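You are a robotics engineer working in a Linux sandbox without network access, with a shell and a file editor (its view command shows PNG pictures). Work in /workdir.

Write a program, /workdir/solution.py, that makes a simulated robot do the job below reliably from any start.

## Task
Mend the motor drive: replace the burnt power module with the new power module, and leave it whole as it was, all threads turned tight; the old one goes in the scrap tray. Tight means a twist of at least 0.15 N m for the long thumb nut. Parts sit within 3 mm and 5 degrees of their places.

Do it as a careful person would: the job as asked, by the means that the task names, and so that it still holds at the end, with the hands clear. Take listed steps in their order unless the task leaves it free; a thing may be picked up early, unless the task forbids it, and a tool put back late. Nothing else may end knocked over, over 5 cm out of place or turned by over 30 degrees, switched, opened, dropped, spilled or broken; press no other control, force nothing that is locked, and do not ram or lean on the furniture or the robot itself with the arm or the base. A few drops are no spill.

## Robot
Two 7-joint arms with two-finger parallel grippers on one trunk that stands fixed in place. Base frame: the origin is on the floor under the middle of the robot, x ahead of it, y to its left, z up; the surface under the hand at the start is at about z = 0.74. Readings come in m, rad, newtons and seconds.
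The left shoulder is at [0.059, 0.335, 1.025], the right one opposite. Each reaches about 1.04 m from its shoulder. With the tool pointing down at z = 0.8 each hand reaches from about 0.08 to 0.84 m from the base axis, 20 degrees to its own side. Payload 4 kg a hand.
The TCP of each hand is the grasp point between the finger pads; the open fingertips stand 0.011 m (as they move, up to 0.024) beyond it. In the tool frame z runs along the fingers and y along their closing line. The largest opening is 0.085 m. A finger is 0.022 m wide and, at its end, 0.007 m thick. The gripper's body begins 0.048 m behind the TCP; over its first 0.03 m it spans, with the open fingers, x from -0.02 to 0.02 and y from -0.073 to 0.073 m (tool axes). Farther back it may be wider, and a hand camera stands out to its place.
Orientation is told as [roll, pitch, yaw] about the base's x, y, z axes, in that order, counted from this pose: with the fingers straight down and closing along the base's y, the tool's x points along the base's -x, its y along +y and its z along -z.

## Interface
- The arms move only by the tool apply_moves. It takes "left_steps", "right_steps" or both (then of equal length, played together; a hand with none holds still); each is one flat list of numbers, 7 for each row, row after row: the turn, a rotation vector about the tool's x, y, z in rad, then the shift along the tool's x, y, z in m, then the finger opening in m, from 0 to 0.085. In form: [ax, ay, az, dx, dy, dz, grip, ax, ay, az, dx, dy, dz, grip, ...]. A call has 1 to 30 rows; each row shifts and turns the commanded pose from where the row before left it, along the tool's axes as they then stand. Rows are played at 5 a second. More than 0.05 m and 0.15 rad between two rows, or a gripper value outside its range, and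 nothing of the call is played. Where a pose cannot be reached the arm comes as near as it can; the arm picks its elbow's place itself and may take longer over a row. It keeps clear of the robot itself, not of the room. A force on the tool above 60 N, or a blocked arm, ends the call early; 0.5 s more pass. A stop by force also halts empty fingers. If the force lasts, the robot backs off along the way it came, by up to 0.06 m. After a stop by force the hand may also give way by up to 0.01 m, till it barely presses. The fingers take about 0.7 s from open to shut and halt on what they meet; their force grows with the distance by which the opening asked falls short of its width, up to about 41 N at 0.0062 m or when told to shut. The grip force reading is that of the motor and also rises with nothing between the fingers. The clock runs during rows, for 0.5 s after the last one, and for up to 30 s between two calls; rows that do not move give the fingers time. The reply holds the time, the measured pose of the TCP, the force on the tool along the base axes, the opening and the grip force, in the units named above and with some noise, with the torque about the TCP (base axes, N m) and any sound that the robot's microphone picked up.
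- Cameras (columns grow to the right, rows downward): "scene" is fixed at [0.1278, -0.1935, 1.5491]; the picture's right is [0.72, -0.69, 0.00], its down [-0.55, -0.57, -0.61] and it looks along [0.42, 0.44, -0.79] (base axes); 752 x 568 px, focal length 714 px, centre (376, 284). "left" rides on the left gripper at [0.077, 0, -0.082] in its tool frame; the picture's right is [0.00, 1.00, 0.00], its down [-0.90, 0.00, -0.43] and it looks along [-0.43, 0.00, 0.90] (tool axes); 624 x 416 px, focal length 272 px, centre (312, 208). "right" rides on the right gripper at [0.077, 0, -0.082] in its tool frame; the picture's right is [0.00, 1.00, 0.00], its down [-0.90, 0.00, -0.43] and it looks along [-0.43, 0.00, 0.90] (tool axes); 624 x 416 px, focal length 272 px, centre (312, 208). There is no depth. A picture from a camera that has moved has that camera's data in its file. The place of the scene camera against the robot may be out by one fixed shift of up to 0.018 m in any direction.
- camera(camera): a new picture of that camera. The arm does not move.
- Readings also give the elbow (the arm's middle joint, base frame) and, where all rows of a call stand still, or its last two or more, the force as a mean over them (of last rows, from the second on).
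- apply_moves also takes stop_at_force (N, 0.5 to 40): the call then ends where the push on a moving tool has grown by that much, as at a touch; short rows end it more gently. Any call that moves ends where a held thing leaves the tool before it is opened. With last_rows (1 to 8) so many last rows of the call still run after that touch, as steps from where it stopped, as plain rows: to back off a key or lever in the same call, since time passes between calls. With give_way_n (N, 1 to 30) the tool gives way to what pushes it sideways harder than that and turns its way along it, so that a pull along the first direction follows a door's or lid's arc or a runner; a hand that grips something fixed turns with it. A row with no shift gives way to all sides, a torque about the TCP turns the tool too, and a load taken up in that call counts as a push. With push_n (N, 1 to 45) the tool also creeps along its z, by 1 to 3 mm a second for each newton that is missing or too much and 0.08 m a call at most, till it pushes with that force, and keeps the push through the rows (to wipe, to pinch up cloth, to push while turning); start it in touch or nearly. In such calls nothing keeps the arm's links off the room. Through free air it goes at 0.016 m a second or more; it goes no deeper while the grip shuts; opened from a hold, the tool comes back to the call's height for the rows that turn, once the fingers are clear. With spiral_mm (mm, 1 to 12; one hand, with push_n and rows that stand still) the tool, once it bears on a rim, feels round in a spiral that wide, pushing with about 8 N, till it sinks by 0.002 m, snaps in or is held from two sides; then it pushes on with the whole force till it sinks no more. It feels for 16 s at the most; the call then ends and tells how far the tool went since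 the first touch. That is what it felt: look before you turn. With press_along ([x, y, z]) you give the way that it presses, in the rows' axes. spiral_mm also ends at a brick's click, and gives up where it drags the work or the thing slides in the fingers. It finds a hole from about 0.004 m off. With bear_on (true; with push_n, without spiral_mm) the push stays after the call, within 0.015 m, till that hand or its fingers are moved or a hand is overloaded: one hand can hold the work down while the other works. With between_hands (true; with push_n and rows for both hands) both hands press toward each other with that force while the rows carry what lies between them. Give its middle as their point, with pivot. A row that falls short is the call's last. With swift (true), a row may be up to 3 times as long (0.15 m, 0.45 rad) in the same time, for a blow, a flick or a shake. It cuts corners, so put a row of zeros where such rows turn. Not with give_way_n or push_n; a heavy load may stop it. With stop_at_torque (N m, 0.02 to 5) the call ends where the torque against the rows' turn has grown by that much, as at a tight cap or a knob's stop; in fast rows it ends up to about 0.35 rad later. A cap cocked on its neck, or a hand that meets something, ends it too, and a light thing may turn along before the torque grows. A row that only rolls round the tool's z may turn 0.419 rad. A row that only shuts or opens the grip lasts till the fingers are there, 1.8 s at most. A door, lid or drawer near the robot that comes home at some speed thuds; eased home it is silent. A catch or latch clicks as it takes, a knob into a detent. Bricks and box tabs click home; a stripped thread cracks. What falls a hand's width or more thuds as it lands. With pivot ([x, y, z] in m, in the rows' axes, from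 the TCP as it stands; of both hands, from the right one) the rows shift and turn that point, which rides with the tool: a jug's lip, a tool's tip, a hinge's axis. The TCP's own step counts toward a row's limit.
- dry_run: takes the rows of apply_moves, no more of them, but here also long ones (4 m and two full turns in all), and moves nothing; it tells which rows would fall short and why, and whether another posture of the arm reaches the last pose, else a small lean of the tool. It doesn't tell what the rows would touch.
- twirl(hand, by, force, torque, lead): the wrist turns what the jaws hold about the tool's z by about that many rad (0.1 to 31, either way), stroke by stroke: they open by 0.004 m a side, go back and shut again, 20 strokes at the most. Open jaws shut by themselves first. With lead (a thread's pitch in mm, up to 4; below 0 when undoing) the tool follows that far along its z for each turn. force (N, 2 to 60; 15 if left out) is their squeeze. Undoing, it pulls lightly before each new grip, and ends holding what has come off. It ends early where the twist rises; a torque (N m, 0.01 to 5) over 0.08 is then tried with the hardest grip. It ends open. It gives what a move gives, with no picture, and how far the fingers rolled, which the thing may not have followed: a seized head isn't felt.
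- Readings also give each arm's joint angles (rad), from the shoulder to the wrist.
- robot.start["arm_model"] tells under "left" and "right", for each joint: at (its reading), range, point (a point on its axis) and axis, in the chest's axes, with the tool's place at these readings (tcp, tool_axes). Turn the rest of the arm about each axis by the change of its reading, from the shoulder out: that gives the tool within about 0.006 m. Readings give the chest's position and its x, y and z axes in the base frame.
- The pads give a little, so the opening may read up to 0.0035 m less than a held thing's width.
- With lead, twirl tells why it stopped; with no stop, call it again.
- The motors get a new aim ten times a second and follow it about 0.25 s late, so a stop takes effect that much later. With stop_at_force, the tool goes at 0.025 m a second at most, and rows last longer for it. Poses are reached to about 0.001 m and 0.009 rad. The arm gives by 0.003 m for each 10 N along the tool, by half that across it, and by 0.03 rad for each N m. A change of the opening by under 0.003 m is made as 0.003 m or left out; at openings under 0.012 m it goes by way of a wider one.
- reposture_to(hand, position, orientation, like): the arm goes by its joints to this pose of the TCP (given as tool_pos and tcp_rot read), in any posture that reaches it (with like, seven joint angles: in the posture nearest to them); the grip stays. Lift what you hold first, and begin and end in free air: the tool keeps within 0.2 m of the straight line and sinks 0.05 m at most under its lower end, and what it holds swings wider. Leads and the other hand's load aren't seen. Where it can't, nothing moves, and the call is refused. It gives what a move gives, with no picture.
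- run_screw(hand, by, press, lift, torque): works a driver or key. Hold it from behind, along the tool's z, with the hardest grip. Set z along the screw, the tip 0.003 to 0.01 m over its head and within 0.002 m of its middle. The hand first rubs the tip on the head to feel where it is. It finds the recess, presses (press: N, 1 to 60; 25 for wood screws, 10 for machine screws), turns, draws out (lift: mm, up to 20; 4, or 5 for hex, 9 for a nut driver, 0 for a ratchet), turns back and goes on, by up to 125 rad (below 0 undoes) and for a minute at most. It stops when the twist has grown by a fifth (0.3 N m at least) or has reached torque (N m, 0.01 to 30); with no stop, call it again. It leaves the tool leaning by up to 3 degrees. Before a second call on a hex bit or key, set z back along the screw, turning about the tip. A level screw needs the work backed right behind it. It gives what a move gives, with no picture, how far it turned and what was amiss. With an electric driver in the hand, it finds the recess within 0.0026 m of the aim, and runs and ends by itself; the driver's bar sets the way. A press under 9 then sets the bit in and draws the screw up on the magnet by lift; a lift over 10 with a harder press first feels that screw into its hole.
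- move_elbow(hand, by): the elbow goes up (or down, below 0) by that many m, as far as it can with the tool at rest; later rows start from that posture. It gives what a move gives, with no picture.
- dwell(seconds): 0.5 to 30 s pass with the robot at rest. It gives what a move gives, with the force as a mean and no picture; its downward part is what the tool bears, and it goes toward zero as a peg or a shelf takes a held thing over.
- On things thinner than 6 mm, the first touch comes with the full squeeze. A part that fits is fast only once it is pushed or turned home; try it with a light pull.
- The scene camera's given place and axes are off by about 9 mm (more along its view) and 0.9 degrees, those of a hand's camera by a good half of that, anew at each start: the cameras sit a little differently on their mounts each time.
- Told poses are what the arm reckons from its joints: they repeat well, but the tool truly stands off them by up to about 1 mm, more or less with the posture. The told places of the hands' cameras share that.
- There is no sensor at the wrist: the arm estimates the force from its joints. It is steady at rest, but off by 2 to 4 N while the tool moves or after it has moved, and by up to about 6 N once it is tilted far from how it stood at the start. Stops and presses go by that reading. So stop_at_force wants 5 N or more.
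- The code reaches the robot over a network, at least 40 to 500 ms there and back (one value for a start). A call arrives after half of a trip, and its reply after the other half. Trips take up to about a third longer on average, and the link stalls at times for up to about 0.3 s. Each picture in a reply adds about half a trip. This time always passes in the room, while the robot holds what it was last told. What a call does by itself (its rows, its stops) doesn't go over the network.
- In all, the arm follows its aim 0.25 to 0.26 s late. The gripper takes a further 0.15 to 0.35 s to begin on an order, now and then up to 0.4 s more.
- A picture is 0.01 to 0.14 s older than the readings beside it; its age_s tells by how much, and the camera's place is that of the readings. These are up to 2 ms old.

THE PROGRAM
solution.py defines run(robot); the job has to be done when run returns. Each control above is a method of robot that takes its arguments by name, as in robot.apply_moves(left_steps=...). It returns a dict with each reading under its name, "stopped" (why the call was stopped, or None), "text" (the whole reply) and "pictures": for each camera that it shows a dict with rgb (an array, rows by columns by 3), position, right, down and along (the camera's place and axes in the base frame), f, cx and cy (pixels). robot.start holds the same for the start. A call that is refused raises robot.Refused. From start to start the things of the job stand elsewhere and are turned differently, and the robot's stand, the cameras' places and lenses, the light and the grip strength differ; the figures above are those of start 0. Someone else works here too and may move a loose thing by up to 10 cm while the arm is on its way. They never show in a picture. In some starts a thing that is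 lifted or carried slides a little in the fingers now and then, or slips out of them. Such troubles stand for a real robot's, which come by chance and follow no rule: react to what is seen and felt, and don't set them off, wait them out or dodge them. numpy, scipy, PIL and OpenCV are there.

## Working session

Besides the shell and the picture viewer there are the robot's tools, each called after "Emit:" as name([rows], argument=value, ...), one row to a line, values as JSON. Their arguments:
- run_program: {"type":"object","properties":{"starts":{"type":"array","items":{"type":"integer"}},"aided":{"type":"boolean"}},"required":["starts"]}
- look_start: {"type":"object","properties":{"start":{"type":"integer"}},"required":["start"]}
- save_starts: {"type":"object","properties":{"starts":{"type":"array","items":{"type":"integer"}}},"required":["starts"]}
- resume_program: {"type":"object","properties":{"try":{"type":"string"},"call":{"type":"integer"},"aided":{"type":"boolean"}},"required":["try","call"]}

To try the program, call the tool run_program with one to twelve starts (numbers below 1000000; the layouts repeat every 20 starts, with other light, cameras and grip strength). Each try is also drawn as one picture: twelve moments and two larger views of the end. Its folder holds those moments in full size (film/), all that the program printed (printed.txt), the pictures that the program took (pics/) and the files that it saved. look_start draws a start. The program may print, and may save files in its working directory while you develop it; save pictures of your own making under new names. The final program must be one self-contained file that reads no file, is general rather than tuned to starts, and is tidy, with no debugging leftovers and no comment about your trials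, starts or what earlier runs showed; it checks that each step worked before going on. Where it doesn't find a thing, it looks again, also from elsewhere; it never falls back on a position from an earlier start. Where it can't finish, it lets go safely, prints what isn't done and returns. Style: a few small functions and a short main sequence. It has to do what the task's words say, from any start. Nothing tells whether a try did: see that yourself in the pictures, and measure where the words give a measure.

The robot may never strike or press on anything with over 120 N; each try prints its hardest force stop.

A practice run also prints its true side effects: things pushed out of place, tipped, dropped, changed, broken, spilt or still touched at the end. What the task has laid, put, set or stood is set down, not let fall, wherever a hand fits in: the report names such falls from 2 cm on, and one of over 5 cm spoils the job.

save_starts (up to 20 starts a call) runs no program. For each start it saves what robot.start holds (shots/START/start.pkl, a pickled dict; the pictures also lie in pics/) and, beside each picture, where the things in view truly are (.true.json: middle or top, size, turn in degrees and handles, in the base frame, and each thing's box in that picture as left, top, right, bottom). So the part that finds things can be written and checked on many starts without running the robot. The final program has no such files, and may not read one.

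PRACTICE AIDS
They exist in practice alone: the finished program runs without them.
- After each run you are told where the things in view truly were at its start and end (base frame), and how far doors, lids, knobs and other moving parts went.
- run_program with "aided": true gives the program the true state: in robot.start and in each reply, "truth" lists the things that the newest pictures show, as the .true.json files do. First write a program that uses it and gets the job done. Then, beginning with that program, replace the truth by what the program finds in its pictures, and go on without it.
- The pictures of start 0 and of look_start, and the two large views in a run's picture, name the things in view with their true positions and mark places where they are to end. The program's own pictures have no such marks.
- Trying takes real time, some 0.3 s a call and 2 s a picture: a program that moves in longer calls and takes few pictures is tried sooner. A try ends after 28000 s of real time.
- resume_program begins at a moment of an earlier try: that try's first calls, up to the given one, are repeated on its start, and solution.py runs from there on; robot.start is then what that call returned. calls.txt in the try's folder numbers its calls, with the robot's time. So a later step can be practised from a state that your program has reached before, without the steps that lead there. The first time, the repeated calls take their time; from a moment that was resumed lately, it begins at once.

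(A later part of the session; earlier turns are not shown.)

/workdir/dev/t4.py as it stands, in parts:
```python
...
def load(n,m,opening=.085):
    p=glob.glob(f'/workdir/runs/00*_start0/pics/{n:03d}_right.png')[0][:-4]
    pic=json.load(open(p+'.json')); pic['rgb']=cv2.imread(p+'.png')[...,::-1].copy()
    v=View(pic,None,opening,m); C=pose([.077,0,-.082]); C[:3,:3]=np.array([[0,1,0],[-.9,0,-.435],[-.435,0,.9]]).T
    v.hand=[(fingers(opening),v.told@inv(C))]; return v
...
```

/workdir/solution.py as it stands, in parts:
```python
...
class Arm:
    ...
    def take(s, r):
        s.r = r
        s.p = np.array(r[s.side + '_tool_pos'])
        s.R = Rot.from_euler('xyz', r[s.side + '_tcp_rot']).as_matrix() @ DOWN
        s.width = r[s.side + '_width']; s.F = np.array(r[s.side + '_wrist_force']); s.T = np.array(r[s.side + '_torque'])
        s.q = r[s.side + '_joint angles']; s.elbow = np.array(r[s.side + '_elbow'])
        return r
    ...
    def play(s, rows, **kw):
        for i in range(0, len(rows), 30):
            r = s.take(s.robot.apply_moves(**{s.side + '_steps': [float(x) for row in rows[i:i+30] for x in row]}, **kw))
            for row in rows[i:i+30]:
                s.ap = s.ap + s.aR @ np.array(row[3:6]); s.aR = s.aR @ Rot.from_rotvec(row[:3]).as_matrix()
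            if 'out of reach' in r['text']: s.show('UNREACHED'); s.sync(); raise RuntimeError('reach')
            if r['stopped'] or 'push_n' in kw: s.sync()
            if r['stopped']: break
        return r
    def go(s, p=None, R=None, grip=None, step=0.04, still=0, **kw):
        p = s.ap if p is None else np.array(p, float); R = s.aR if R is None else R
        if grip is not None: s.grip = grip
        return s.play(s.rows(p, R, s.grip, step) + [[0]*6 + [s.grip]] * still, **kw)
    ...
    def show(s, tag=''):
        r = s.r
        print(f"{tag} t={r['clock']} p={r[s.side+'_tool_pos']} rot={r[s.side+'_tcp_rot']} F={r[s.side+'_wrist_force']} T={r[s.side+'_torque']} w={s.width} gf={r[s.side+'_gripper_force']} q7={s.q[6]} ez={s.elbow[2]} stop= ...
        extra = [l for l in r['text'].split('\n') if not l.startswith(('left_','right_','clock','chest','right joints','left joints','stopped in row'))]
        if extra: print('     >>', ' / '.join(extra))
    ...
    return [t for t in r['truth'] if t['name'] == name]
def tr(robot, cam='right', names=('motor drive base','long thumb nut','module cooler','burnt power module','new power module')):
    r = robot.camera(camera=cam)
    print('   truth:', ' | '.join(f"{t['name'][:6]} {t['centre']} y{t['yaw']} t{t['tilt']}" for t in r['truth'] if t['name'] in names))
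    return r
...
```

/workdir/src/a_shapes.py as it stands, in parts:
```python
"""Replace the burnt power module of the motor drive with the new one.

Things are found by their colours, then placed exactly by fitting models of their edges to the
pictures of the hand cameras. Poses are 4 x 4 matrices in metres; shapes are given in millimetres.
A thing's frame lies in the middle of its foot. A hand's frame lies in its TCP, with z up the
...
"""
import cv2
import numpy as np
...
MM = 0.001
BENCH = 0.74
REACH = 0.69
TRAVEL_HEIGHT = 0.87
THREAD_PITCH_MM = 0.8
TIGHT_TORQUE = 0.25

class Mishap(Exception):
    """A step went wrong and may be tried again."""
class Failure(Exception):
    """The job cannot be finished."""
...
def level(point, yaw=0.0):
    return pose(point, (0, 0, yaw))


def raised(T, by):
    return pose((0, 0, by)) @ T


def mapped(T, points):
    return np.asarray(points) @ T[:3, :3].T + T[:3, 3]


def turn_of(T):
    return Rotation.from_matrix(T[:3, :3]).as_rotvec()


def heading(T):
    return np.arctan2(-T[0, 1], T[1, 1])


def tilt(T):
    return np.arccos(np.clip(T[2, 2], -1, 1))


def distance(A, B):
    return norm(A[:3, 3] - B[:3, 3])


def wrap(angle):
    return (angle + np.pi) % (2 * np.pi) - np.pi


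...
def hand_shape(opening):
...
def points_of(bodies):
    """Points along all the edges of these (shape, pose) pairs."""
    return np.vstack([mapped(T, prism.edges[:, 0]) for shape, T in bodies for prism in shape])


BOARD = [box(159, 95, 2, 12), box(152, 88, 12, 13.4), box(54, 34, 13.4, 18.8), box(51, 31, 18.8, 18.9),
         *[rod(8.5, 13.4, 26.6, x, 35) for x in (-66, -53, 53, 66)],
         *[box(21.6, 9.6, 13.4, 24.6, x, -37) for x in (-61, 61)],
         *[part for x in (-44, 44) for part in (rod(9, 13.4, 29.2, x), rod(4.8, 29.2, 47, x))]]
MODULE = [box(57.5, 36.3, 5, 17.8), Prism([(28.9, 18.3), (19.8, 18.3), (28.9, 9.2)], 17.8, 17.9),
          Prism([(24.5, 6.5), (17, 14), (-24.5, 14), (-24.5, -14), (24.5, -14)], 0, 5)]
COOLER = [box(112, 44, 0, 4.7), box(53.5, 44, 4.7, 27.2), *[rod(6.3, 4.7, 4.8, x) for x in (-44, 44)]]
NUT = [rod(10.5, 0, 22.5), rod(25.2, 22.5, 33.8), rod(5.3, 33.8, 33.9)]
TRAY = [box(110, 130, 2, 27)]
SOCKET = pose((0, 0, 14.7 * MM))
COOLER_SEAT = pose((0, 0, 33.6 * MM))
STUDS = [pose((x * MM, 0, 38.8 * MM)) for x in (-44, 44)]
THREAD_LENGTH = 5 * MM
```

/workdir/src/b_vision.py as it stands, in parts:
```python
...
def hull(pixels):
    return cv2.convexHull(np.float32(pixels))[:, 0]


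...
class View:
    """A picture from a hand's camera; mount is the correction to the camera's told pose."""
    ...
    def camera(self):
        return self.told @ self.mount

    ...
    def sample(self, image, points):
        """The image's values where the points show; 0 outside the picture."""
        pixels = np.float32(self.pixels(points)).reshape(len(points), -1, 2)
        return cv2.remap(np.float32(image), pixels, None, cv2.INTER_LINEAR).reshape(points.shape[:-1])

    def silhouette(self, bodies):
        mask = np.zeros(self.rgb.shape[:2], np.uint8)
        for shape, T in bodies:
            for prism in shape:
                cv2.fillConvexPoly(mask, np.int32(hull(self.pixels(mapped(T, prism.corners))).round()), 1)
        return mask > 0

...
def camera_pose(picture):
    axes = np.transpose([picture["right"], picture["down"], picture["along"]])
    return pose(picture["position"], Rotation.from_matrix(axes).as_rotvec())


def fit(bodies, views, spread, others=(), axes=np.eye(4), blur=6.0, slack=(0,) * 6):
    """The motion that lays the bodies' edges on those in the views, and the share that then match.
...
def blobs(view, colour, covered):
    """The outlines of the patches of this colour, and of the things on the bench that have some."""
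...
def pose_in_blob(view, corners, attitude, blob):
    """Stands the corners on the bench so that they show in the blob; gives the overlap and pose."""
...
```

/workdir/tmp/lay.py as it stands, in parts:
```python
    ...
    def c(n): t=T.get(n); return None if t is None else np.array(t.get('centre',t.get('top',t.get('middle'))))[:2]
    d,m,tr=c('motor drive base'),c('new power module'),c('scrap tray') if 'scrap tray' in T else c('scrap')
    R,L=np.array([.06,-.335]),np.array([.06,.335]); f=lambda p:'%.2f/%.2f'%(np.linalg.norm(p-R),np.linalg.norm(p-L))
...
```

```bash
cd /workdir; df -h . | tail -1; du -sh runs; cat > src/c_scene.py <<'EOF'
# ---------------------------------------------------------------- what stands where

HALF_TURN = level((0, 0, 0), np.pi)
ON_BENCH = (0.005, 0.005, 0, 0, 0, 0.05)
IN_HAND = (0.003, 0.001, 0.005, 0, 0.03, 0.01)
ANYHOW = (0.003, 0.003, 0.005, 0.05, 0.05, 0.05)
GRID_STEP = 0.005
GRID = np.stack(np.mgrid[0.1:0.85:GRID_STEP, -0.45:0.45:GRID_STEP, BENCH:BENCH + 1], -1)[:, :, 0]


class Thing:
    """Its pose is kept relative to its carrier: a hand, another thing, or None for the bench.

    width is what the jaws span on it, hold the TCP's height over its foot when it is held, and
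    entry how deep it sinks into its place on the drive.
    """

    def __init__(self, name, shape, colour, width=0.0, hold=0.0, entry=0.0, carrier=None, seat=None):
        self.name, self.shape, self.colour = name, shape, colour
        self.width, self.hold, self.entry = width, hold, entry
        self.carrier, self.local, self.lost = carrier, seat, carrier is None
        self.corners = np.vstack([prism.corners for prism in shape])
        self.radius = norm(self.corners[:, :2], axis=1).max()

    @property
    def pose(self):
        return self.carrier.pose @ self.local if self.carrier else self.local

    @property
    def known(self):
        return not self.lost and not getattr(self.carrier, "lost", False)

    def put(self, T, carrier):
        self.carrier, self.local, self.lost = carrier, inv(carrier.pose) @ T if carrier else T, False

    def lose(self, why):
        self.put(self.pose, None)
        self.lost = True
        return Mishap(f"the {self.name} {why}")


def corner_contrast(view, T):
    """How much the module's white corner outshines the face beside it."""
    corner, beside = (view.sample(view.rgb[..., 0], mapped(T, np.array(points) * MM)).mean() for points in (
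        [(27, 16, 18), (25, 16.5, 18), (27, 14, 18)], [(26, 6, 18), (21, 11, 18), (16, 16.5, 18)]))
    return corner - beside


class Scene:
    def __init__(self):
        self.drive = Thing("motor drive", BOARD, "green")
        self.tray = Thing("scrap tray", TRAY, "red")
        self.new = Thing("new power module", MODULE, "blue", 0.037, 0.0265, 0.005)
        self.burnt = Thing("burnt power module", MODULE, "brown", 0.037, 0.0265, 0.005, self.drive, SOCKET)
        self.cooler = Thing("cooler", COOLER, "black", 0.044, 0.026, 0.015, self.drive, COOLER_SEAT)
        self.nuts = [Thing("thumb nut", NUT, "red", 0.025, 0.0445, 0.005, self.drive, stud) for stud in STUDS]
        self.things = [self.drive, self.tray, self.new, self.burnt, self.cooler, *self.nuts]
        self.bare = np.zeros(GRID.shape[:2], bool)

    def around(self, thing):
        """The bodies of the other things whose places are known."""
        return [(other.shape, other.pose) for other in self.things if other.known and other is not thing]

    def riders(self, thing, T):
        return [(other.shape, T @ other.local) for other in self.things if other.carrier is thing]

    def examine(self, thing, T, view, spread, axes=np.eye(4), blur=6.0):
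        """Fits the thing, starting from pose T; gives a score (about 0.6 if right) and the pose."""
        others = self.around(thing) if thing.known else self.around(thing) + self.riders(thing, T)
        motion, support = fit([(thing.shape, T)], [view], spread, others, axes, blur)
        area = view.silhouette([(thing.shape, motion @ T)]) & ~view.silhouette([view.hand])
        coloured, bare = (view.masks[name][area].sum() / (area.sum() + 50) for name in (thing.colour, "bench"))
        return support * min(1, coloured / 0.15) * (1 - bare), motion @ T

    def follow(self, thing, view, spread=ON_BENCH, axes=np.eye(4)):
        """Updates the pose of a thing that should be about where it was; a mishap if it is not."""
        score, T = self.examine(thing, thing.pose, view, spread, axes)
        if distance(T, thing.pose) > 2 * MM:
            score, T = self.examine(thing, T, view, spread, axes)
        if score < GOOD_SCORE:
            raise thing.lose("is not where it was")
        if thing is self.new and corner_contrast(view, T @ HALF_TURN) > corner_contrast(view, T) + 30:
            T = T @ HALF_TURN
        thing.put(T, thing.carrier)

    def guesses(self, thing, view):
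        """Rough poses of the thing that would explain a blob in the view."""
        alike = [(other.shape, other.pose) for other in self.things if other.known and other.colour == thing.colour]
        corners = np.vstack([thing.corners, *[points_of([rider])[::9] for rider in self.riders(thing, np.eye(4))]])
        attitudes = [level((0, 0, 0), yaw) for yaw in np.radians(range(0, 360, 15))]
        for blob in blobs(view, thing.colour, view.silhouette([view.hand, *alike])):
            tries = [pose_in_blob(view, corners, attitude, blob) for attitude in attitudes]
            yield from (T for share, T in sorted(tries, key=lambda pair: -pair[0])[:4] if share > 0.55)

    def search(self, thing, view):
        """Looks for a lost thing in the whole view and tells whether it was found."""
        fits = [self.examine(thing, T, view, ON_BENCH, blur=10) for T in self.guesses(thing, view)]
        if fits:
            best = max(fits, key=lambda pair: pair[0])[1]
            fits = [self.examine(thing, T, view, ON_BENCH) for T in (best, best @ HALF_TURN)]
            score, best = max(fits, key=lambda pair: pair[0])
            if score > GOOD_SCORE:
                thing.put(best, None)
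        return thing.known

    def free_spot(self, part, room, allowed):
        """The place near the drive that has this much bare bench round it, or else the most."""
        free = np.uint8(self.bare)
        for body in self.around(part):
            cells = (points_of([body])[:, :2] - GRID[0, 0, :2]) / GRID_STEP
            cv2.fillConvexPoly(free, np.int32(hull(cells[:, ::-1]).round()), 0)
        clear = distance_transform_edt(np.pad(free, 1))[1:-1, 1:-1] * GRID_STEP * allowed
        if clear.max() < part.radius + 0.01:
            raise Failure(f"there is no room on the bench for the {part.name}")
        merit = np.minimum(clear, room) - 0.03 * norm(GRID - self.drive.pose[:3, 3], axis=2)
        return GRID.reshape(-1, 3)[merit.argmax()]

    def skyline(self, part, goal):
        """The height of the tallest thing beside the part's way to the goal."""
        points = points_of(self.around(part))
        way = np.linspace(part.pose[:2, 3], goal[:2, 3], 30)
        return points[cdist(points[:, :2], way).min(1) < part.radius + 0.02, 2].max(initial=BENCH)


EOF
cat > src/d_arm.py <<'EOF'
# ---------------------------------------------------------------- the arms

class Arm:
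    def __init__(self, robot, side):
        self.robot, self.side, self.sign = robot, side, 1 if side == "left" else -1
        self.shoulder = np.array([0.06, 0.335 * self.sign])
        self.opening, self.load, self.mount = 0.085, None, np.eye(4)
        self.note(robot.start)
        self.lens = inv(self.pose) @ camera_pose(robot.start["pictures"][side])

    def note(self, reply):
        """Takes in the readings, and notices if what the hand held is gone."""
        turn = Rotation.from_euler("xyz", reply[f"{self.side}_tcp_rot"]).as_rotvec()
        self.pose = pose(reply[f"{self.side}_tool_pos"], turn)
        self.width, self.wrist = reply[f"{self.side}_width"], reply[f"{self.side}_joint angles"][6]
        if self.load and self.width < self.load.width / 3:
            part, self.load = self.load, None
            raise part.lose("slipped out of the fingers")
        return reply

    def view(self, picture=None):
        picture = picture or self.robot.camera(camera=self.side)["pictures"][self.side]
        self.pose = camera_pose(picture) @ inv(self.lens)
        return View(picture, (hand_shape(self.width), self.pose), self.mount)

    def span(self, point):
        return norm(point[..., :2] - self.shoulder, axis=-1)

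    def bearing(self, point):
        return np.arctan2(*(point[:2] - self.shoulder)[::-1])

    def wrist_at(self, T):
        """The last joint's angle at this pose; 0, mid range, with the camera on the far side."""
        return wrap(np.pi - self.sign * (heading(T) - self.bearing(T[:3, 3])))

    def path(self, goal, step):
        """Poses on the straight way to the goal, turning the way round that the wrist allows."""
        swing = wrap(heading(goal) - heading(self.pose))
        if abs(swing) > 0.1:
            wanted = (self.sign * (self.wrist - self.wrist_at(goal))
                      + self.bearing(goal[:3, 3]) - self.bearing(self.pose[:3, 3]))
            swing = wanted + wrap(swing - wanted)
        shift, attitude = goal[:3, 3] - self.pose[:3, 3], pose(turn=turn_of(self.pose))
        lean = turn_of(inv(level(shift, swing) @ attitude) @ goal)
        count = int(max(norm(shift) / step, (abs(swing) + norm(lean)) / 0.14)) + 1
        return [level(self.pose[:3, 3] + shift * t, swing * t) @ attitude @ pose(turn=lean * t)
                for t in np.linspace(0, 1, count + 1)]

    def play(self, steps, **options):
        """Plays these motions of the hand's frame, and tells whether something stopped them."""
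        rows = [[*turn_of(step) * (-1, 1, -1), *step[:3, 3] * (-1, 1, -1), self.opening] for step in steps]
        for first in range(0, len(rows), 30):
            flat = np.ravel(rows[first:first + 30]).tolist()
            reply = self.note(self.robot.apply_moves(**{f"{self.side}_steps": flat}, **options))
            if "out of reach" in reply["text"]:
                raise Mishap(f"the {self.side} arm fell short")
            if reply["stopped"]:
                return True
        return False

    def touches(self, goal, step=0.002, force=5):
        """Moves gently towards the goal, and tells whether it met something."""
        path = self.path(goal, step)
        return self.play([inv(a) @ b for a, b in zip(path, path[1:])], stop_at_force=force)

    def move(self, goal):
        path = self.path(goal, 0.02 if self.load else 0.04)
        if self.play([inv(a) @ b for a, b in zip(path, path[1:])] + [np.eye(4)]):
            raise Mishap(f"the {self.side} arm was stopped")

    def rise(self, height):
        if self.pose[2, 3] < height - 2 * MM:
            self.move(raised(self.pose, height - self.pose[2, 3]))

    def travel(self, goal, height=TRAVEL_HEIGHT):
        """Goes to a pose over the goal, keeping the TCP at this height at least."""
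        self.rise(height)
        self.move(raised(goal, max(0, height - goal[2, 3])))

    def jaws(self, opening):
        self.opening = min(opening, 0.085)
        self.play([np.eye(4)])

    def twirl(self, by, force, torque):
        """Turns a nut; gives the angle that the fingers rolled, and why they stopped."""
        lead = THREAD_PITCH_MM * np.sign(by)
        reply = self.note(self.robot.twirl(hand=self.side, by=by, force=force, torque=torque, lead=lead))
        self.opening = 0 if reply[f"{self.side}_gripper_force"] > 5 else self.width
        rolled = re.search(r"rolled: (-?[\d.]+)", reply["text"])
        return float(rolled[1]) if rolled else 0.0, reply["stopped"] or ""

    def park(self):
        """Takes the hand clear of the work, with the arm in its plain posture."""
        self.rise(TRAVEL_HEIGHT + 0.05)
        place = np.array([0.42, 0.48 * self.sign, 1.0])
        yaw = self.bearing(place) + np.pi
        self.note(self.robot.reposture_to(hand=self.side, position=place.tolist(), orientation=[0, 0, wrap(yaw)],
                                          like=[-0.38, 0.3, 0, 1.6, 0, 1.25, 0]))


EOF
cat > src/e_job.py <<'EOF'
# ---------------------------------------------------------------- handling

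class Worker:
    """Works with one arm at a time; the other one is parked."""

    def __init__(self, robot):
        self.scene = Scene()
        self.arms = [Arm(robot, side) for side in ("right", "left")]
        self.arm = self.arms[0]

    def switch(self, arm):
        if arm is not self.arm and not self.arm.load:
            self.arm.park()
            self.arm = arm

    def choose_arm(self, *points):
        """Takes the arm that suits these points, and tells whether it reaches them all."""
        spans = {arm: arm.span(np.array(points)).max() for arm in self.arms}
        if spans[self.arm] > REACH - 0.04:
            self.switch(min(spans, key=spans.get))
        return spans[self.arm] <= REACH

    def look(self):
        view = self.arm.view()
        self.scene.bare |= view.sample(view.masks["bench"], GRID) > 0.5
        return view

    def look_over(self, point, turn=0.0, height=TRAVEL_HEIGHT, lean=0.0):
        arm = self.arm
        share = min(1, (REACH - 0.3 * (height - TRAVEL_HEIGHT) - 0.3 * lean) / arm.span(point))
        place = arm.shoulder + share * (point[:2] - arm.shoulder)
        arm.travel(level((*place, height), arm.bearing(place) + np.pi + turn) @ pose(turn=(0, lean, 0)))
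        return self.look()

    def find(self, thing):
        """Looks for a lost thing, first where it last was, then all over the bench."""
        lookouts = [] if thing.local is None else [(thing.pose[:3, 3], turn, 0.9) for turn in (0, 1.6, -1.6)]
        lookouts += [(np.array([x, y]), turn, 1.0) for turn in (0, 1.6) for x in (0.5, 0.35, 0.65) for y in (-0.12, 0.12)]
        for point, turn, height in lookouts:
            self.choose_arm(point)
            if self.scene.search(thing, self.look_over(point, turn, height)):
                return
        raise Failure(f"the {thing.name} is nowhere to be seen")

    def calibrate(self, arm):
        """Learns how the hand's camera sits on its mount, from several views of the whole drive."""
        drive = self.scene.drive
        self.switch(arm)
        arm.mount[:] = np.eye(4)
        views = [self.look_over(drive.pose[:3, 3], turn, lean=lean) for turn, lean in ((-2, 0), (0, 0.3), (0, 0), (2, 0))]
        for blur in (12, 4):
            whole = [(drive.shape, drive.pose), *self.scene.riders(drive, drive.pose)]
            motion, _ = fit(whole, views, ON_BENCH, blur=blur, slack=(0.004,) * 3 + (0.008,) * 3)
            drive.put(motion @ drive.pose, None)
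        for view in views:
            self.scene.follow(drive, view)
        self.look_over(drive.pose[:3, 3], height=1.0)

    def follow(self, part):
        """Takes a new look at a part that is not in the hand."""
        self.scene.follow(part.carrier or part, self.look())

    def grasp_for(self, part, goal):
        """The hand's pose in the part's frame that suits the wrist both here and at the goal."""
        grasps = [level((0, 0, part.hold), yaw) for yaw in (0, np.pi)]
        return min(grasps, key=lambda G: max(abs(self.arm.wrist_at(T @ G)) for T in (part.pose, goal)))

    def approach(self, part, grasp):
        """Lowers the open fingers round the part, watching it all the way."""
        arm = self.arm
        arm.rise(TRAVEL_HEIGHT)
        arm.jaws(part.width + 0.02)
        arm.travel(part.pose @ grasp)
        self.follow(part)
        arm.move(raised(part.pose @ grasp, 0.035))
        self.follow(part)
        if arm.touches(part.pose @ grasp, step=0.005, force=8):
            raise (part.carrier or part).lose("was met too early")
        self.follow(part)
        if distance(arm.pose, part.pose @ grasp) > 4 * MM:
            raise Mishap(f"the {part.name} has moved")
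        arm.move(part.pose @ grasp)

    def pick(self, part, goal):
        arm = self.arm
        if part.shape is NUT and part.carrier:
            self.unscrew(part)
        else:
            self.approach(part, self.grasp_for(part, goal))
            arm.jaws(0)
        if abs(arm.width - part.width) > 4 * MM:
            raise part.lose("was missed")
        part.put(part.pose, arm)
        arm.load = part

    def check_hold(self, view):
        """Sees how the part sits in the fingers now."""
        part = self.arm.load
        self.scene.follow(part, view, IN_HAND, self.arm.pose)

    def carry(self, part, goal):
        foot = max(self.scene.skyline(part, goal), goal[2, 3] + part.entry) + 0.012
        self.arm.rise(foot - part.local[2, 3])
        self.check_hold(self.look())
        self.arm.travel(goal @ inv(part.local), foot - part.local[2, 3])

    def line_up(self, part, target, seat, height):
        """Holds the part this high over its seat, as seen in the pictures."""
        for _ in range(4):
            view = self.look()
            self.check_hold(view)
            if target:
                self.scene.follow(target, view)
            wanted = raised(target.pose @ seat if target else seat, height)
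            error = inv(wanted) @ part.pose
            if abs(error[2, 3]) < 2 * MM and norm(error[:2, 3]) < (0.4 if target is self.scene.drive else 3) * MM \
                    and norm(turn_of(error)) < 0.015:
                return
            self.arm.move(wanted @ inv(part.local))

    def place(self, part, target, seat):
        """Lowers the held part till it bears on its seat, given in the target's frame, and lets go."""
        arm, height = self.arm, part.entry + 0.007
        self.carry(part, target.pose @ seat if target else seat)
        for _ in range(4):
            self.line_up(part, target, seat, height)
            touched = arm.touches(raised(arm.pose, -height - 0.005))
            self.check_hold(self.look())
            if touched and abs(part.pose[2, 3] - (target.pose @ seat if target else seat)[2, 3]) < 2.3 * MM:
                break
            arm.move(raised(arm.pose, height))
        else:
            raise Mishap(f"the {part.name} does not go into its place")
        part.put(target.pose @ seat if target else raised(part.pose, BENCH - part.pose[2, 3]), target)
        arm.load = None
        arm.jaws(part.width + 0.02)
        arm.move(raised(arm.pose, 0.035))
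        self.verify(part)

    def verify(self, part):
        """Makes sure that a part which was let go sits where it should."""
        view, local = self.look(), part.local
        if part.carrier:
            self.scene.follow(part.carrier, view)
        expected = part.pose
        self.scene.follow(part, view, ANYHOW)
        if distance(part.pose, expected) > 3 * MM or tilt(part.pose) > np.radians(5):
            raise part.lose("does not sit in its place")
        part.local = local

    def spot_for(self, part):
        reachable = (GRID[..., 0] > 0.28) & np.all([arm.span(GRID) < REACH - 0.04 for arm in self.arms], 0)
        return level(self.scene.free_spot(part, part.radius + 0.06, reachable), heading(part.pose))

    def set_aside(self, part):
        spot = self.spot_for(part)
        if not self.choose_arm(part.pose[:3, 3], spot[:3, 3]):
            raise Failure(f"the {part.name} is out of reach")
        self.pick(part, spot)
        self.place(part, None, self.turned_to_suit(part, spot))

    def turned_to_suit(self, part, goal):
        return goal

    def install(self, part, target, seat):
        if not self.choose_arm(part.pose[:3, 3], (target.pose @ seat)[:3, 3]):
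            self.set_aside(part)
            if not self.choose_arm(part.pose[:3, 3], (target.pose @ seat)[:3, 3]):
                raise Failure(f"the {target.name} is out of reach")
        self.pick(part, target.pose @ seat)
        self.place(part, target, seat)

    def turn_nut(self, nut, by, force, torque):
        """One spell of turning, with the hand on the stud's axis and the fingers clear of the fins."""
        arm, stud = self.arm, nut.local[:3, 3] * (1, 1, 0)
        grasp = pose(stud - nut.local[:3, 3] + (0, 0, 0.0870 + max(by, 0) * THREAD_PITCH_MM * MM / (2 * np.pi)))
        if distance(arm.pose, nut.pose @ grasp) > 0.01:
            self.choose_arm(nut.pose[:3, 3])
            arm = self.arm
            self.approach(nut, grasp @ pose(turn=turn_of(self.grasp_for(nut, nut.pose))))
        else:
            self.follow(nut)
            arm.move(level((nut.pose @ grasp)[:3, 3], heading(arm.pose)))
        rolled, stop = arm.twirl(by, force, torque)
        rise = np.clip(nut.local[2, 3] - STUDS[0][2, 3] - rolled * THREAD_PITCH_MM * MM / (2 * np.pi), 0, THREAD_LENGTH)
        nut.local = pose(stud + (0, 0, STUDS[0][2, 3] + rise))
        return rolled, stop

    def unscrew(self, nut):
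        for _ in range(6):
            if "come off" in self.turn_nut(nut, -16, 20, 0.6)[1]:
                nut.put(self.arm.pose @ pose((0, 0, -nut.hold)), None)
                return
        raise Failure("a thumb nut does not come off its stud")

    def run_down(self, nut):
        """Screws a nut down almost to the cooler, which one tight nut alone would lever up."""
        left = 33.0
        for _ in range(5):
            rolled, stop = self.turn_nut(nut, min(left, 16), 15, TIGHT_TORQUE)
            left -= rolled
            if left < 1:
                break
        self.arm.move(raised(self.arm.pose, 0.035))
        self.verify(nut)

    def tighten(self, nut):
        for _ in range(4):
            if "torque" in self.turn_nut(nut, 12, 30, TIGHT_TORQUE)[1]:
                return
        raise Failure("a thumb nut does not get tight")

    def let_go(self):
        """Sets down what the hand holds, and takes the open fingers up."""
        if self.arm.load:
            self.place(self.arm.load, None, self.spot_for(self.arm.load))
        if self.arm.opening == 0:
            self.arm.jaws(self.arm.width + 0.02)
        self.arm.rise(TRAVEL_HEIGHT)

    def persist(self, step, *arguments):
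        """Does a step; after a mishap it finds what was lost and tries again."""
        for attempt in range(8):
            try:
                if attempt:
                    self.let_go()
                for thing in self.scene.things:
                    if thing.lost:
                        self.find(thing)
                return step(*arguments)
            except Mishap as mishap:
                print(f"Trying again: {mishap}.")
        raise Failure("too much went wrong")


# ---------------------------------------------------------------- the job

def steps(worker):
    scene = worker.scene
    drive, nuts = scene.drive, scene.nuts
    return [*[(f"check the {arm.side} camera", worker.calibrate, arm) for arm in worker.arms],
            *[("take off a thumb nut", worker.set_aside, nut) for nut in nuts],
            ("take off the cooler", worker.set_aside, scene.cooler),
            ("scrap the burnt module", worker.install, scene.burnt, scene.tray, TRAY_FLOOR),
            ("put in the new module", worker.install, scene.new, drive, SOCKET),
            ("put back the cooler", worker.install, scene.cooler, drive, COOLER_SEAT),
            *[step for nut, stud in zip(nuts, STUDS) for step in (
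                ("put back a thumb nut", worker.install, nut, drive, raised(stud, THREAD_LENGTH)),
                ("screw it down", worker.run_down, nut))],
            *[("tighten a thumb nut", worker.tighten, nut) for nut in nuts[::-1] * 2]]


def run(robot):
    worker = Worker(robot)
    for arm in worker.arms:
        view = arm.view(robot.start["pictures"][arm.side])
        for thing in worker.scene.things:
            if thing.lost:
                worker.scene.search(thing, view)
        arm.park()
    to_do = steps(worker)
    try:
        while to_do:
            worker.persist(*to_do[0][1:])
            to_do.pop(0)
    except (Failure, robot.Refused) as failure:
        print(f"Stopped: {failure}. Not done: {'; '.join(step[0] for step in to_do)}.")
    worker.let_go()
    worker.arm.park()
EOF
sed -i 's/^import cv2$/import re\n\nimport cv2/; s/^TIGHT_TORQUE = 0.25/TIGHT_TORQUE = 0.25\nGOOD_SCORE = 0.35/; s/^THREAD_LENGTH = 5 \* MM/THREAD_LENGTH = 5 * MM\nTRAY_FLOOR = level((0, 0, 4 * MM), 0)/' src/a_shapes.py
cat > build.sh <<'EOF'
#!/bin/bash
# build.sh [dev files...] : concatenates the sources into solution.py
cd /workdir; cat src/a_shapes.py src/b_vision.py src/c_scene.py src/d_arm.py src/e_job.py "$@" > solution.py; python -m py_compile solution.py; wc -l solution.py
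EOF
chmod +x build.sh; ./build.sh
cat > dev/t8.py <<'EOF'
import sys,pickle,glob,json,time; sys.path[:0]=['/workdir/dev','/workdir']
from solution import *
np.set_printoptions(precision=1, suppress=True, linewidth=180)
class R: pass
for s in range(20):
    st=pickle.load(open(f'/workdir/shots/{s}/start.pkl','rb')); r=R(); r.start=st; out=[]
    for side in ('right','left'):
        j=json.load(open(f'/workdir/shots/{s}/pics/000_{side}.true.json')); j=j if isinstance(j,list) else j['things']; tr={t['name']:t for t in j}
        sc=Scene(); v=Arm(r,side).view(st['pictures'][side]); t0=time.time()
        for th,n in ((sc.drive,'motor drive base'),(sc.tray,'scrap tray'),(sc.new,'new power module')):
            scores=[]; ex=Scene.examine
            def spy(*a,**k): x=ex(sc,*a,**k); scores.append(x[0]); return x
            sc.examine=spy
            ok=sc.search(th,v); t=tr.get(n)
            if ok: out.append(f"{n[:3]} {max(scores[-2:]):.2f} "+(f"{1e3*norm(th.pose[:2,3]-t['centre'][:2]):.0f}mm {np.degrees(wrap(heading(th.pose)-np.radians(t['yaw']))):.0f}d" if t else 'FALSE'))
            else: out.append(f"{n[:3]} ({max(scores,default=0):.2f}) {'missed' if t else '-'}")
        out.append(f'{time.time()-t0:.1f}s ||')
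    print(s,' | '.join(out))
EOF
python dev/t8.py
```

```text
/dev/vda        252G  1.8G   80G   3% /
270M	runs
797 solution.py
0 mot 0.55 5mm -0d | scr (0.00) missed | new 0.40 5mm -0d | 2.1s || | mot 0.47 5mm 0d | scr 0.35 8mm 1d | new 0.55 10mm -180d | 2.9s ||
1 mot 0.47 5mm 1d | scr 0.43 6mm 0d | new (0.23) missed | 1.7s || | mot 0.57 7mm 1d | scr 0.45 8mm 0d | new 0.39 10mm -179d | 1.6s ||
2 mot 0.58 6mm -1d | scr 0.39 8mm 1d | new 0.40 4mm 0d | 2.7s || | mot 0.52 4mm -0d | scr 0.57 4mm -179d | new 0.48 4mm 1d | 1.7s ||
3 mot 0.54 0mm 1d | scr 0.53 15mm -90d | new (0.34) missed | 1.4s || | mot 0.50 16mm 0d | scr 0.56 12mm 0d | new 0.39 17mm -180d | 2.7s ||
4 mot 0.59 5mm -1d | scr (0.00) missed | new 0.54 4mm -0d | 1.8s || | mot 0.48 6mm 0d | scr 0.50 2mm -180d | new (0.00) missed | 1.5s ||
5 mot 0.55 5mm -0d | scr (0.00) missed | new 0.55 5mm -1d | 1.4s || | mot 0.47 9mm -0d | scr 0.60 2mm 179d | new 0.40 14mm 178d | 2.2s ||
6 mot 0.55 6mm 0d | scr 0.54 6mm 0d | new 0.42 8mm 0d | 2.4s || | mot 0.61 4mm -0d | scr 0.46 4mm 180d | new (0.00) missed | 1.0s ||
7 mot 0.50 10mm -1d | scr 0.47 14mm 179d | new 0.46 8mm -1d | 2.1s || | mot 0.52 5mm -0d | scr 0.42 4mm -0d | new (0.00) missed | 1.9s ||
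8 mot 0.61 3mm 0d | scr 0.53 5mm 1d | new (0.28) missed | 2.1s || | mot 0.58 1mm 0d | scr 0.37 5mm -0d | new (0.26) missed | 1.8s ||
9 mot 0.51 9mm -0d | scr 0.58 6mm 180d | new 0.45 6mm 1d | 2.1s || | mot 0.49 2mm -0d | scr 0.52 5mm 0d | new 0.44 3mm -179d | 1.2s ||
10 mot 0.56 5mm -0d | scr (0.35) missed | new 0.43 3mm -0d | 1.6s || | mot 0.61 5mm -0d | scr 0.39 4mm -0d | new 0.42 2mm -178d | 2.4s ||
11 mot 0.53 3mm -0d | scr 0.40 2mm -179d | new 0.50 3mm 0d | 2.3s || | mot 0.57 4mm -0d | scr 0.56 3mm -1d | new (0.00) missed | 1.9s ||
12 mot 0.49 8mm -1d | scr (0.34) missed | new 0.36 8mm -0d | 3.9s || | mot 0.55 6mm -0d | scr 0.36 7mm -180d | new 0.38 4mm -179d | 3.1s ||
13 mot 0.54 1mm 1d | scr 0.62 2mm -0d | new (0.32) missed | 3.3s || | mot 0.57 3mm 0d | scr 0.43 4mm -0d | new 0.43 4mm -180d | 2.9s ||
14 mot 0.56 8mm -0d | scr 0.51 7mm 0d | new 0.50 7mm 0d | 2.1s || | mot 0.63 6mm -1d | scr 0.43 10mm -1d | new 0.51 9mm 0d | 2.0s ||
15 mot 0.59 7mm -1d | scr 0.53 7mm 179d | new 0.46 5mm -1d | 1.9s || | mot (0.00) missed | scr 0.37 7mm 179d | new 0.37 18mm -179d | 0.8s ||
16 mot 0.59 14mm -1d | scr 0.60 14mm 0d | new 0.48 12mm 0d | 2.4s || | mot 0.42 13mm -1d | scr 0.57 9mm 0d | new 0.47 21mm -180d | 1.7s ||
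17 mot 0.63 6mm 0d | scr 0.46 10mm -180d | new 0.47 6mm 0d | 2.1s || | mot 0.44 7mm 0d | scr 0.53 5mm -179d | new 0.44 13mm 0d | 2.0s ||
18 mot 0.55 9mm -1d | scr 0.57 14mm -0d | new 0.58 4mm -0d | 2.1s || | mot 0.52 0mm 0d | scr 0.59 3mm -179d | new (0.00) missed | 1.5s ||
19 mot 0.57 5mm 0d | scr 0.53 6mm 179d | new 0.54 4mm -0d | 1.7s || | mot (0.00) missed | scr 0.47 9mm -0d | new (0.00) missed | 0.6s ||
```

```bash
cd /workdir; python - <<'EOF'
import re
p='src/c_scene.py'; s=open(p).read()
s=s.replace('''        if thing is self.new and corner_contrast(view, T @ HALF_TURN) > corner_contrast(view, T) + 30:
            T = T @ HALF_TURN
        thing.put(T, thing.carrier)
''','''        thing.put(T, thing.carrier)
        if thing is self.new and corner_contrast(view, T @ HALF_TURN) > corner_contrast(view, T) + 30:
            thing.put(T @ HALF_TURN, thing.carrier)
            raise Mishap(f"the {thing.name} lies the other way round")
''')
open(p,'w').write(s)
p='src/e_job.py'; s=open(p).read()
s=s.replace('''        self.place(part, None, self.turned_to_suit(part, spot))

    def turned_to_suit(self, part, goal):
        return goal
''','''        self.place(part, None, spot)
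''')
s=s.replace('''        self.carry(part, target.pose @ seat if target else seat)
''','''        if part.shape is NUT and abs(arm.wrist_at((target.pose @ seat if target else seat) @ inv(part.local))) > np.pi / 2:
            seat = seat @ HALF_TURN
        self.carry(part, target.pose @ seat if target else seat)
''')
open(p,'w').write(s)
EOF
cat > src/z_dev.py <<'EOF'


# ======== development hooks ========
import pickle, time, traceback
np.set_printoptions(precision=1, suppress=True, linewidth=200)
DEV = dict(n=0, truth=[], clock=0, log=[], pic=None, depth=0)
NAMES = {'motor drive': 'motor drive base', 'cooler': 'module cooler', 'thumb nut': 'long thumb nut'}
def say(*a): print(f"[{DEV['n']:3d} {DEV['clock']:6.1f}]", *a)
def truth_line():
    return ' | '.join(f"{t['name'][:8]} {t['centre']} y{t['yaw']:.0f} t{t['tilt']}" for t in DEV['truth'] if t['name'] in
                      ('motor drive base', 'module cooler', 'long thumb nut', 'new power module', 'burnt power module', 'scrap tray'))
def versus(thing, T):
    mid = mapped(T, [0, 0, {'motor drive': .024, 'cooler': .014, 'thumb nut': .017, 'scrap tray': .014}.get(thing.name, .0095)])
    ts = [t for t in DEV['truth'] if t['name'] == NAMES.get(thing.name, thing.name)]
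    if not ts: return f'at {mid * 1e3} tilt {np.degrees(tilt(T)):.1f}'
    t = min(ts, key=lambda t: norm(mid - t['centre']))
    yaw = '' if thing.shape is NUT else f" yaw {np.degrees(wrap(heading(T) - np.radians(t['yaw']))):.1f}"
    return f"err {(mid - t['centre']) * 1e3}{yaw} tilt {np.degrees(tilt(T)):.1f}/{t['tilt']}"
class Proxy:
    def __init__(s, robot): s.r, s.start, s.Refused = robot, robot.start, robot.Refused; DEV['truth'] = robot.start.get('truth', [])
    def __getattr__(s, name):
        def call(**kw):
            r = getattr(s.r, name)(**kw); DEV['n'] += 1; DEV['clock'] = r.get('clock', DEV['clock'])
            if name == 'camera': DEV['truth'] = r.get('truth', []); DEV['pic'] = DEV['n']
            else:
                side = kw.get('hand') or ('left' if 'left_steps' in kw else 'right')
                extra = [l for l in r['text'].split('\n') if not l.startswith(('left_', 'right_', 'clock', 'chest', 'right joints', 'left joints', 'stopped in row', 'stopped: '))]
                if name != 'apply_moves' or r['stopped'] or extra:
                    say('  ', name, side, {k: round(float(v), 2) for k, v in kw.items() if k in ('by', 'force', 'torque')} or '', r[side + '_tool_pos'], r[side + '_tcp_rot'], 'F', r[side + '_wrist_force'],
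                        'w', r[side + '_width'], 'q', np.array(r[side + '_joint angles']), (r['stopped'] or '')[:70], ' / '.join(extra)[:200])
            return r
        return call
def _hook(cls, name):
    def deco(f):
        old = getattr(cls, name)
        setattr(cls, name, lambda self, *a, **k: f(old, self, *a, **k))
    return deco
@_hook(Scene, 'examine')
def _(old, self, *a, **k):
    r = old(self, *a, **k); DEV['score'] = r[0]; DEV['best'] = max(DEV.get('best', 0), r[0]); return r
def _state(scene):
    return [(t.name, t.local if t.local is None else t.pose.copy(), t.lost, getattr(t.carrier, 'name', getattr(t.carrier, 'side', None))) for t in scene.things]
@_hook(Scene, 'follow')
def _(old, self, thing, view, *a, **k):
    DEV['log'].append(dict(kind='follow', n=DEV['pic'], i=self.things.index(thing), state=_state(self), args=a, mount=view.mount.copy(), hand=view.hand[1], width=DEV.get('width'), truth=DEV['truth']))
    try: old(self, thing, view, *a, **k)
    except Mishap:
        say(f"     follow {thing.name} FAILED {DEV['score']:.2f}", truth_line()); raise
    held = f' held {thing.local[:3, 3] * 1e3} lean {np.degrees(np.arcsin(thing.local[0, 2])):.1f}' if isinstance(thing.carrier, Arm) else ''
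    say(f"     follow {thing.name} {DEV['score']:.2f} {versus(thing, thing.pose)}{held}")
@_hook(Scene, 'search')
def _(old, self, thing, view, *a, **k):
    DEV['log'].append(dict(kind='search', n=DEV['pic'], i=self.things.index(thing), state=_state(self), args=(), mount=view.mount.copy(), hand=view.hand[1], width=DEV.get('width'), truth=DEV['truth']))
    DEV['best'] = 0; t = time.process_time(); r = old(self, thing, view, *a, **k)
    say(f"     search {thing.name} {r} {DEV['best']:.2f} {time.process_time() - t:.1f}s", versus(thing, thing.pose) if r else truth_line()); return r
@_hook(Arm, 'view')
def _(old, self, *a):
    DEV['width'] = self.width; return old(self, *a)
@_hook(Worker, 'persist')
def _(old, self, step, *a):
    say('STEP', step.__name__, [getattr(x, 'name', getattr(x, 'side', '')) for x in a]); r = old(self, step, *a)
    say('done', truth_line()); return r
@_hook(Worker, 'calibrate')
def _(old, self, arm):
    old(self, arm); say('     mount', arm.mount[:3, 3] * 1e3, np.degrees(turn_of(arm.mount)))
_run = run
def run(robot):
    try: _run(Proxy(robot))
    except Exception: print(traceback.format_exc())
    finally: say('END cpu', time.process_time()); pickle.dump(DEV['log'], open('log.pkl', 'wb'))
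EOF
./build.sh src/z_dev.py
head -3 runs/010_start1/calls.txt
```

```text
867 solution.py
1 3.4 s apply_moves
2 6.4 s apply_moves
3 7.0 s camera
```

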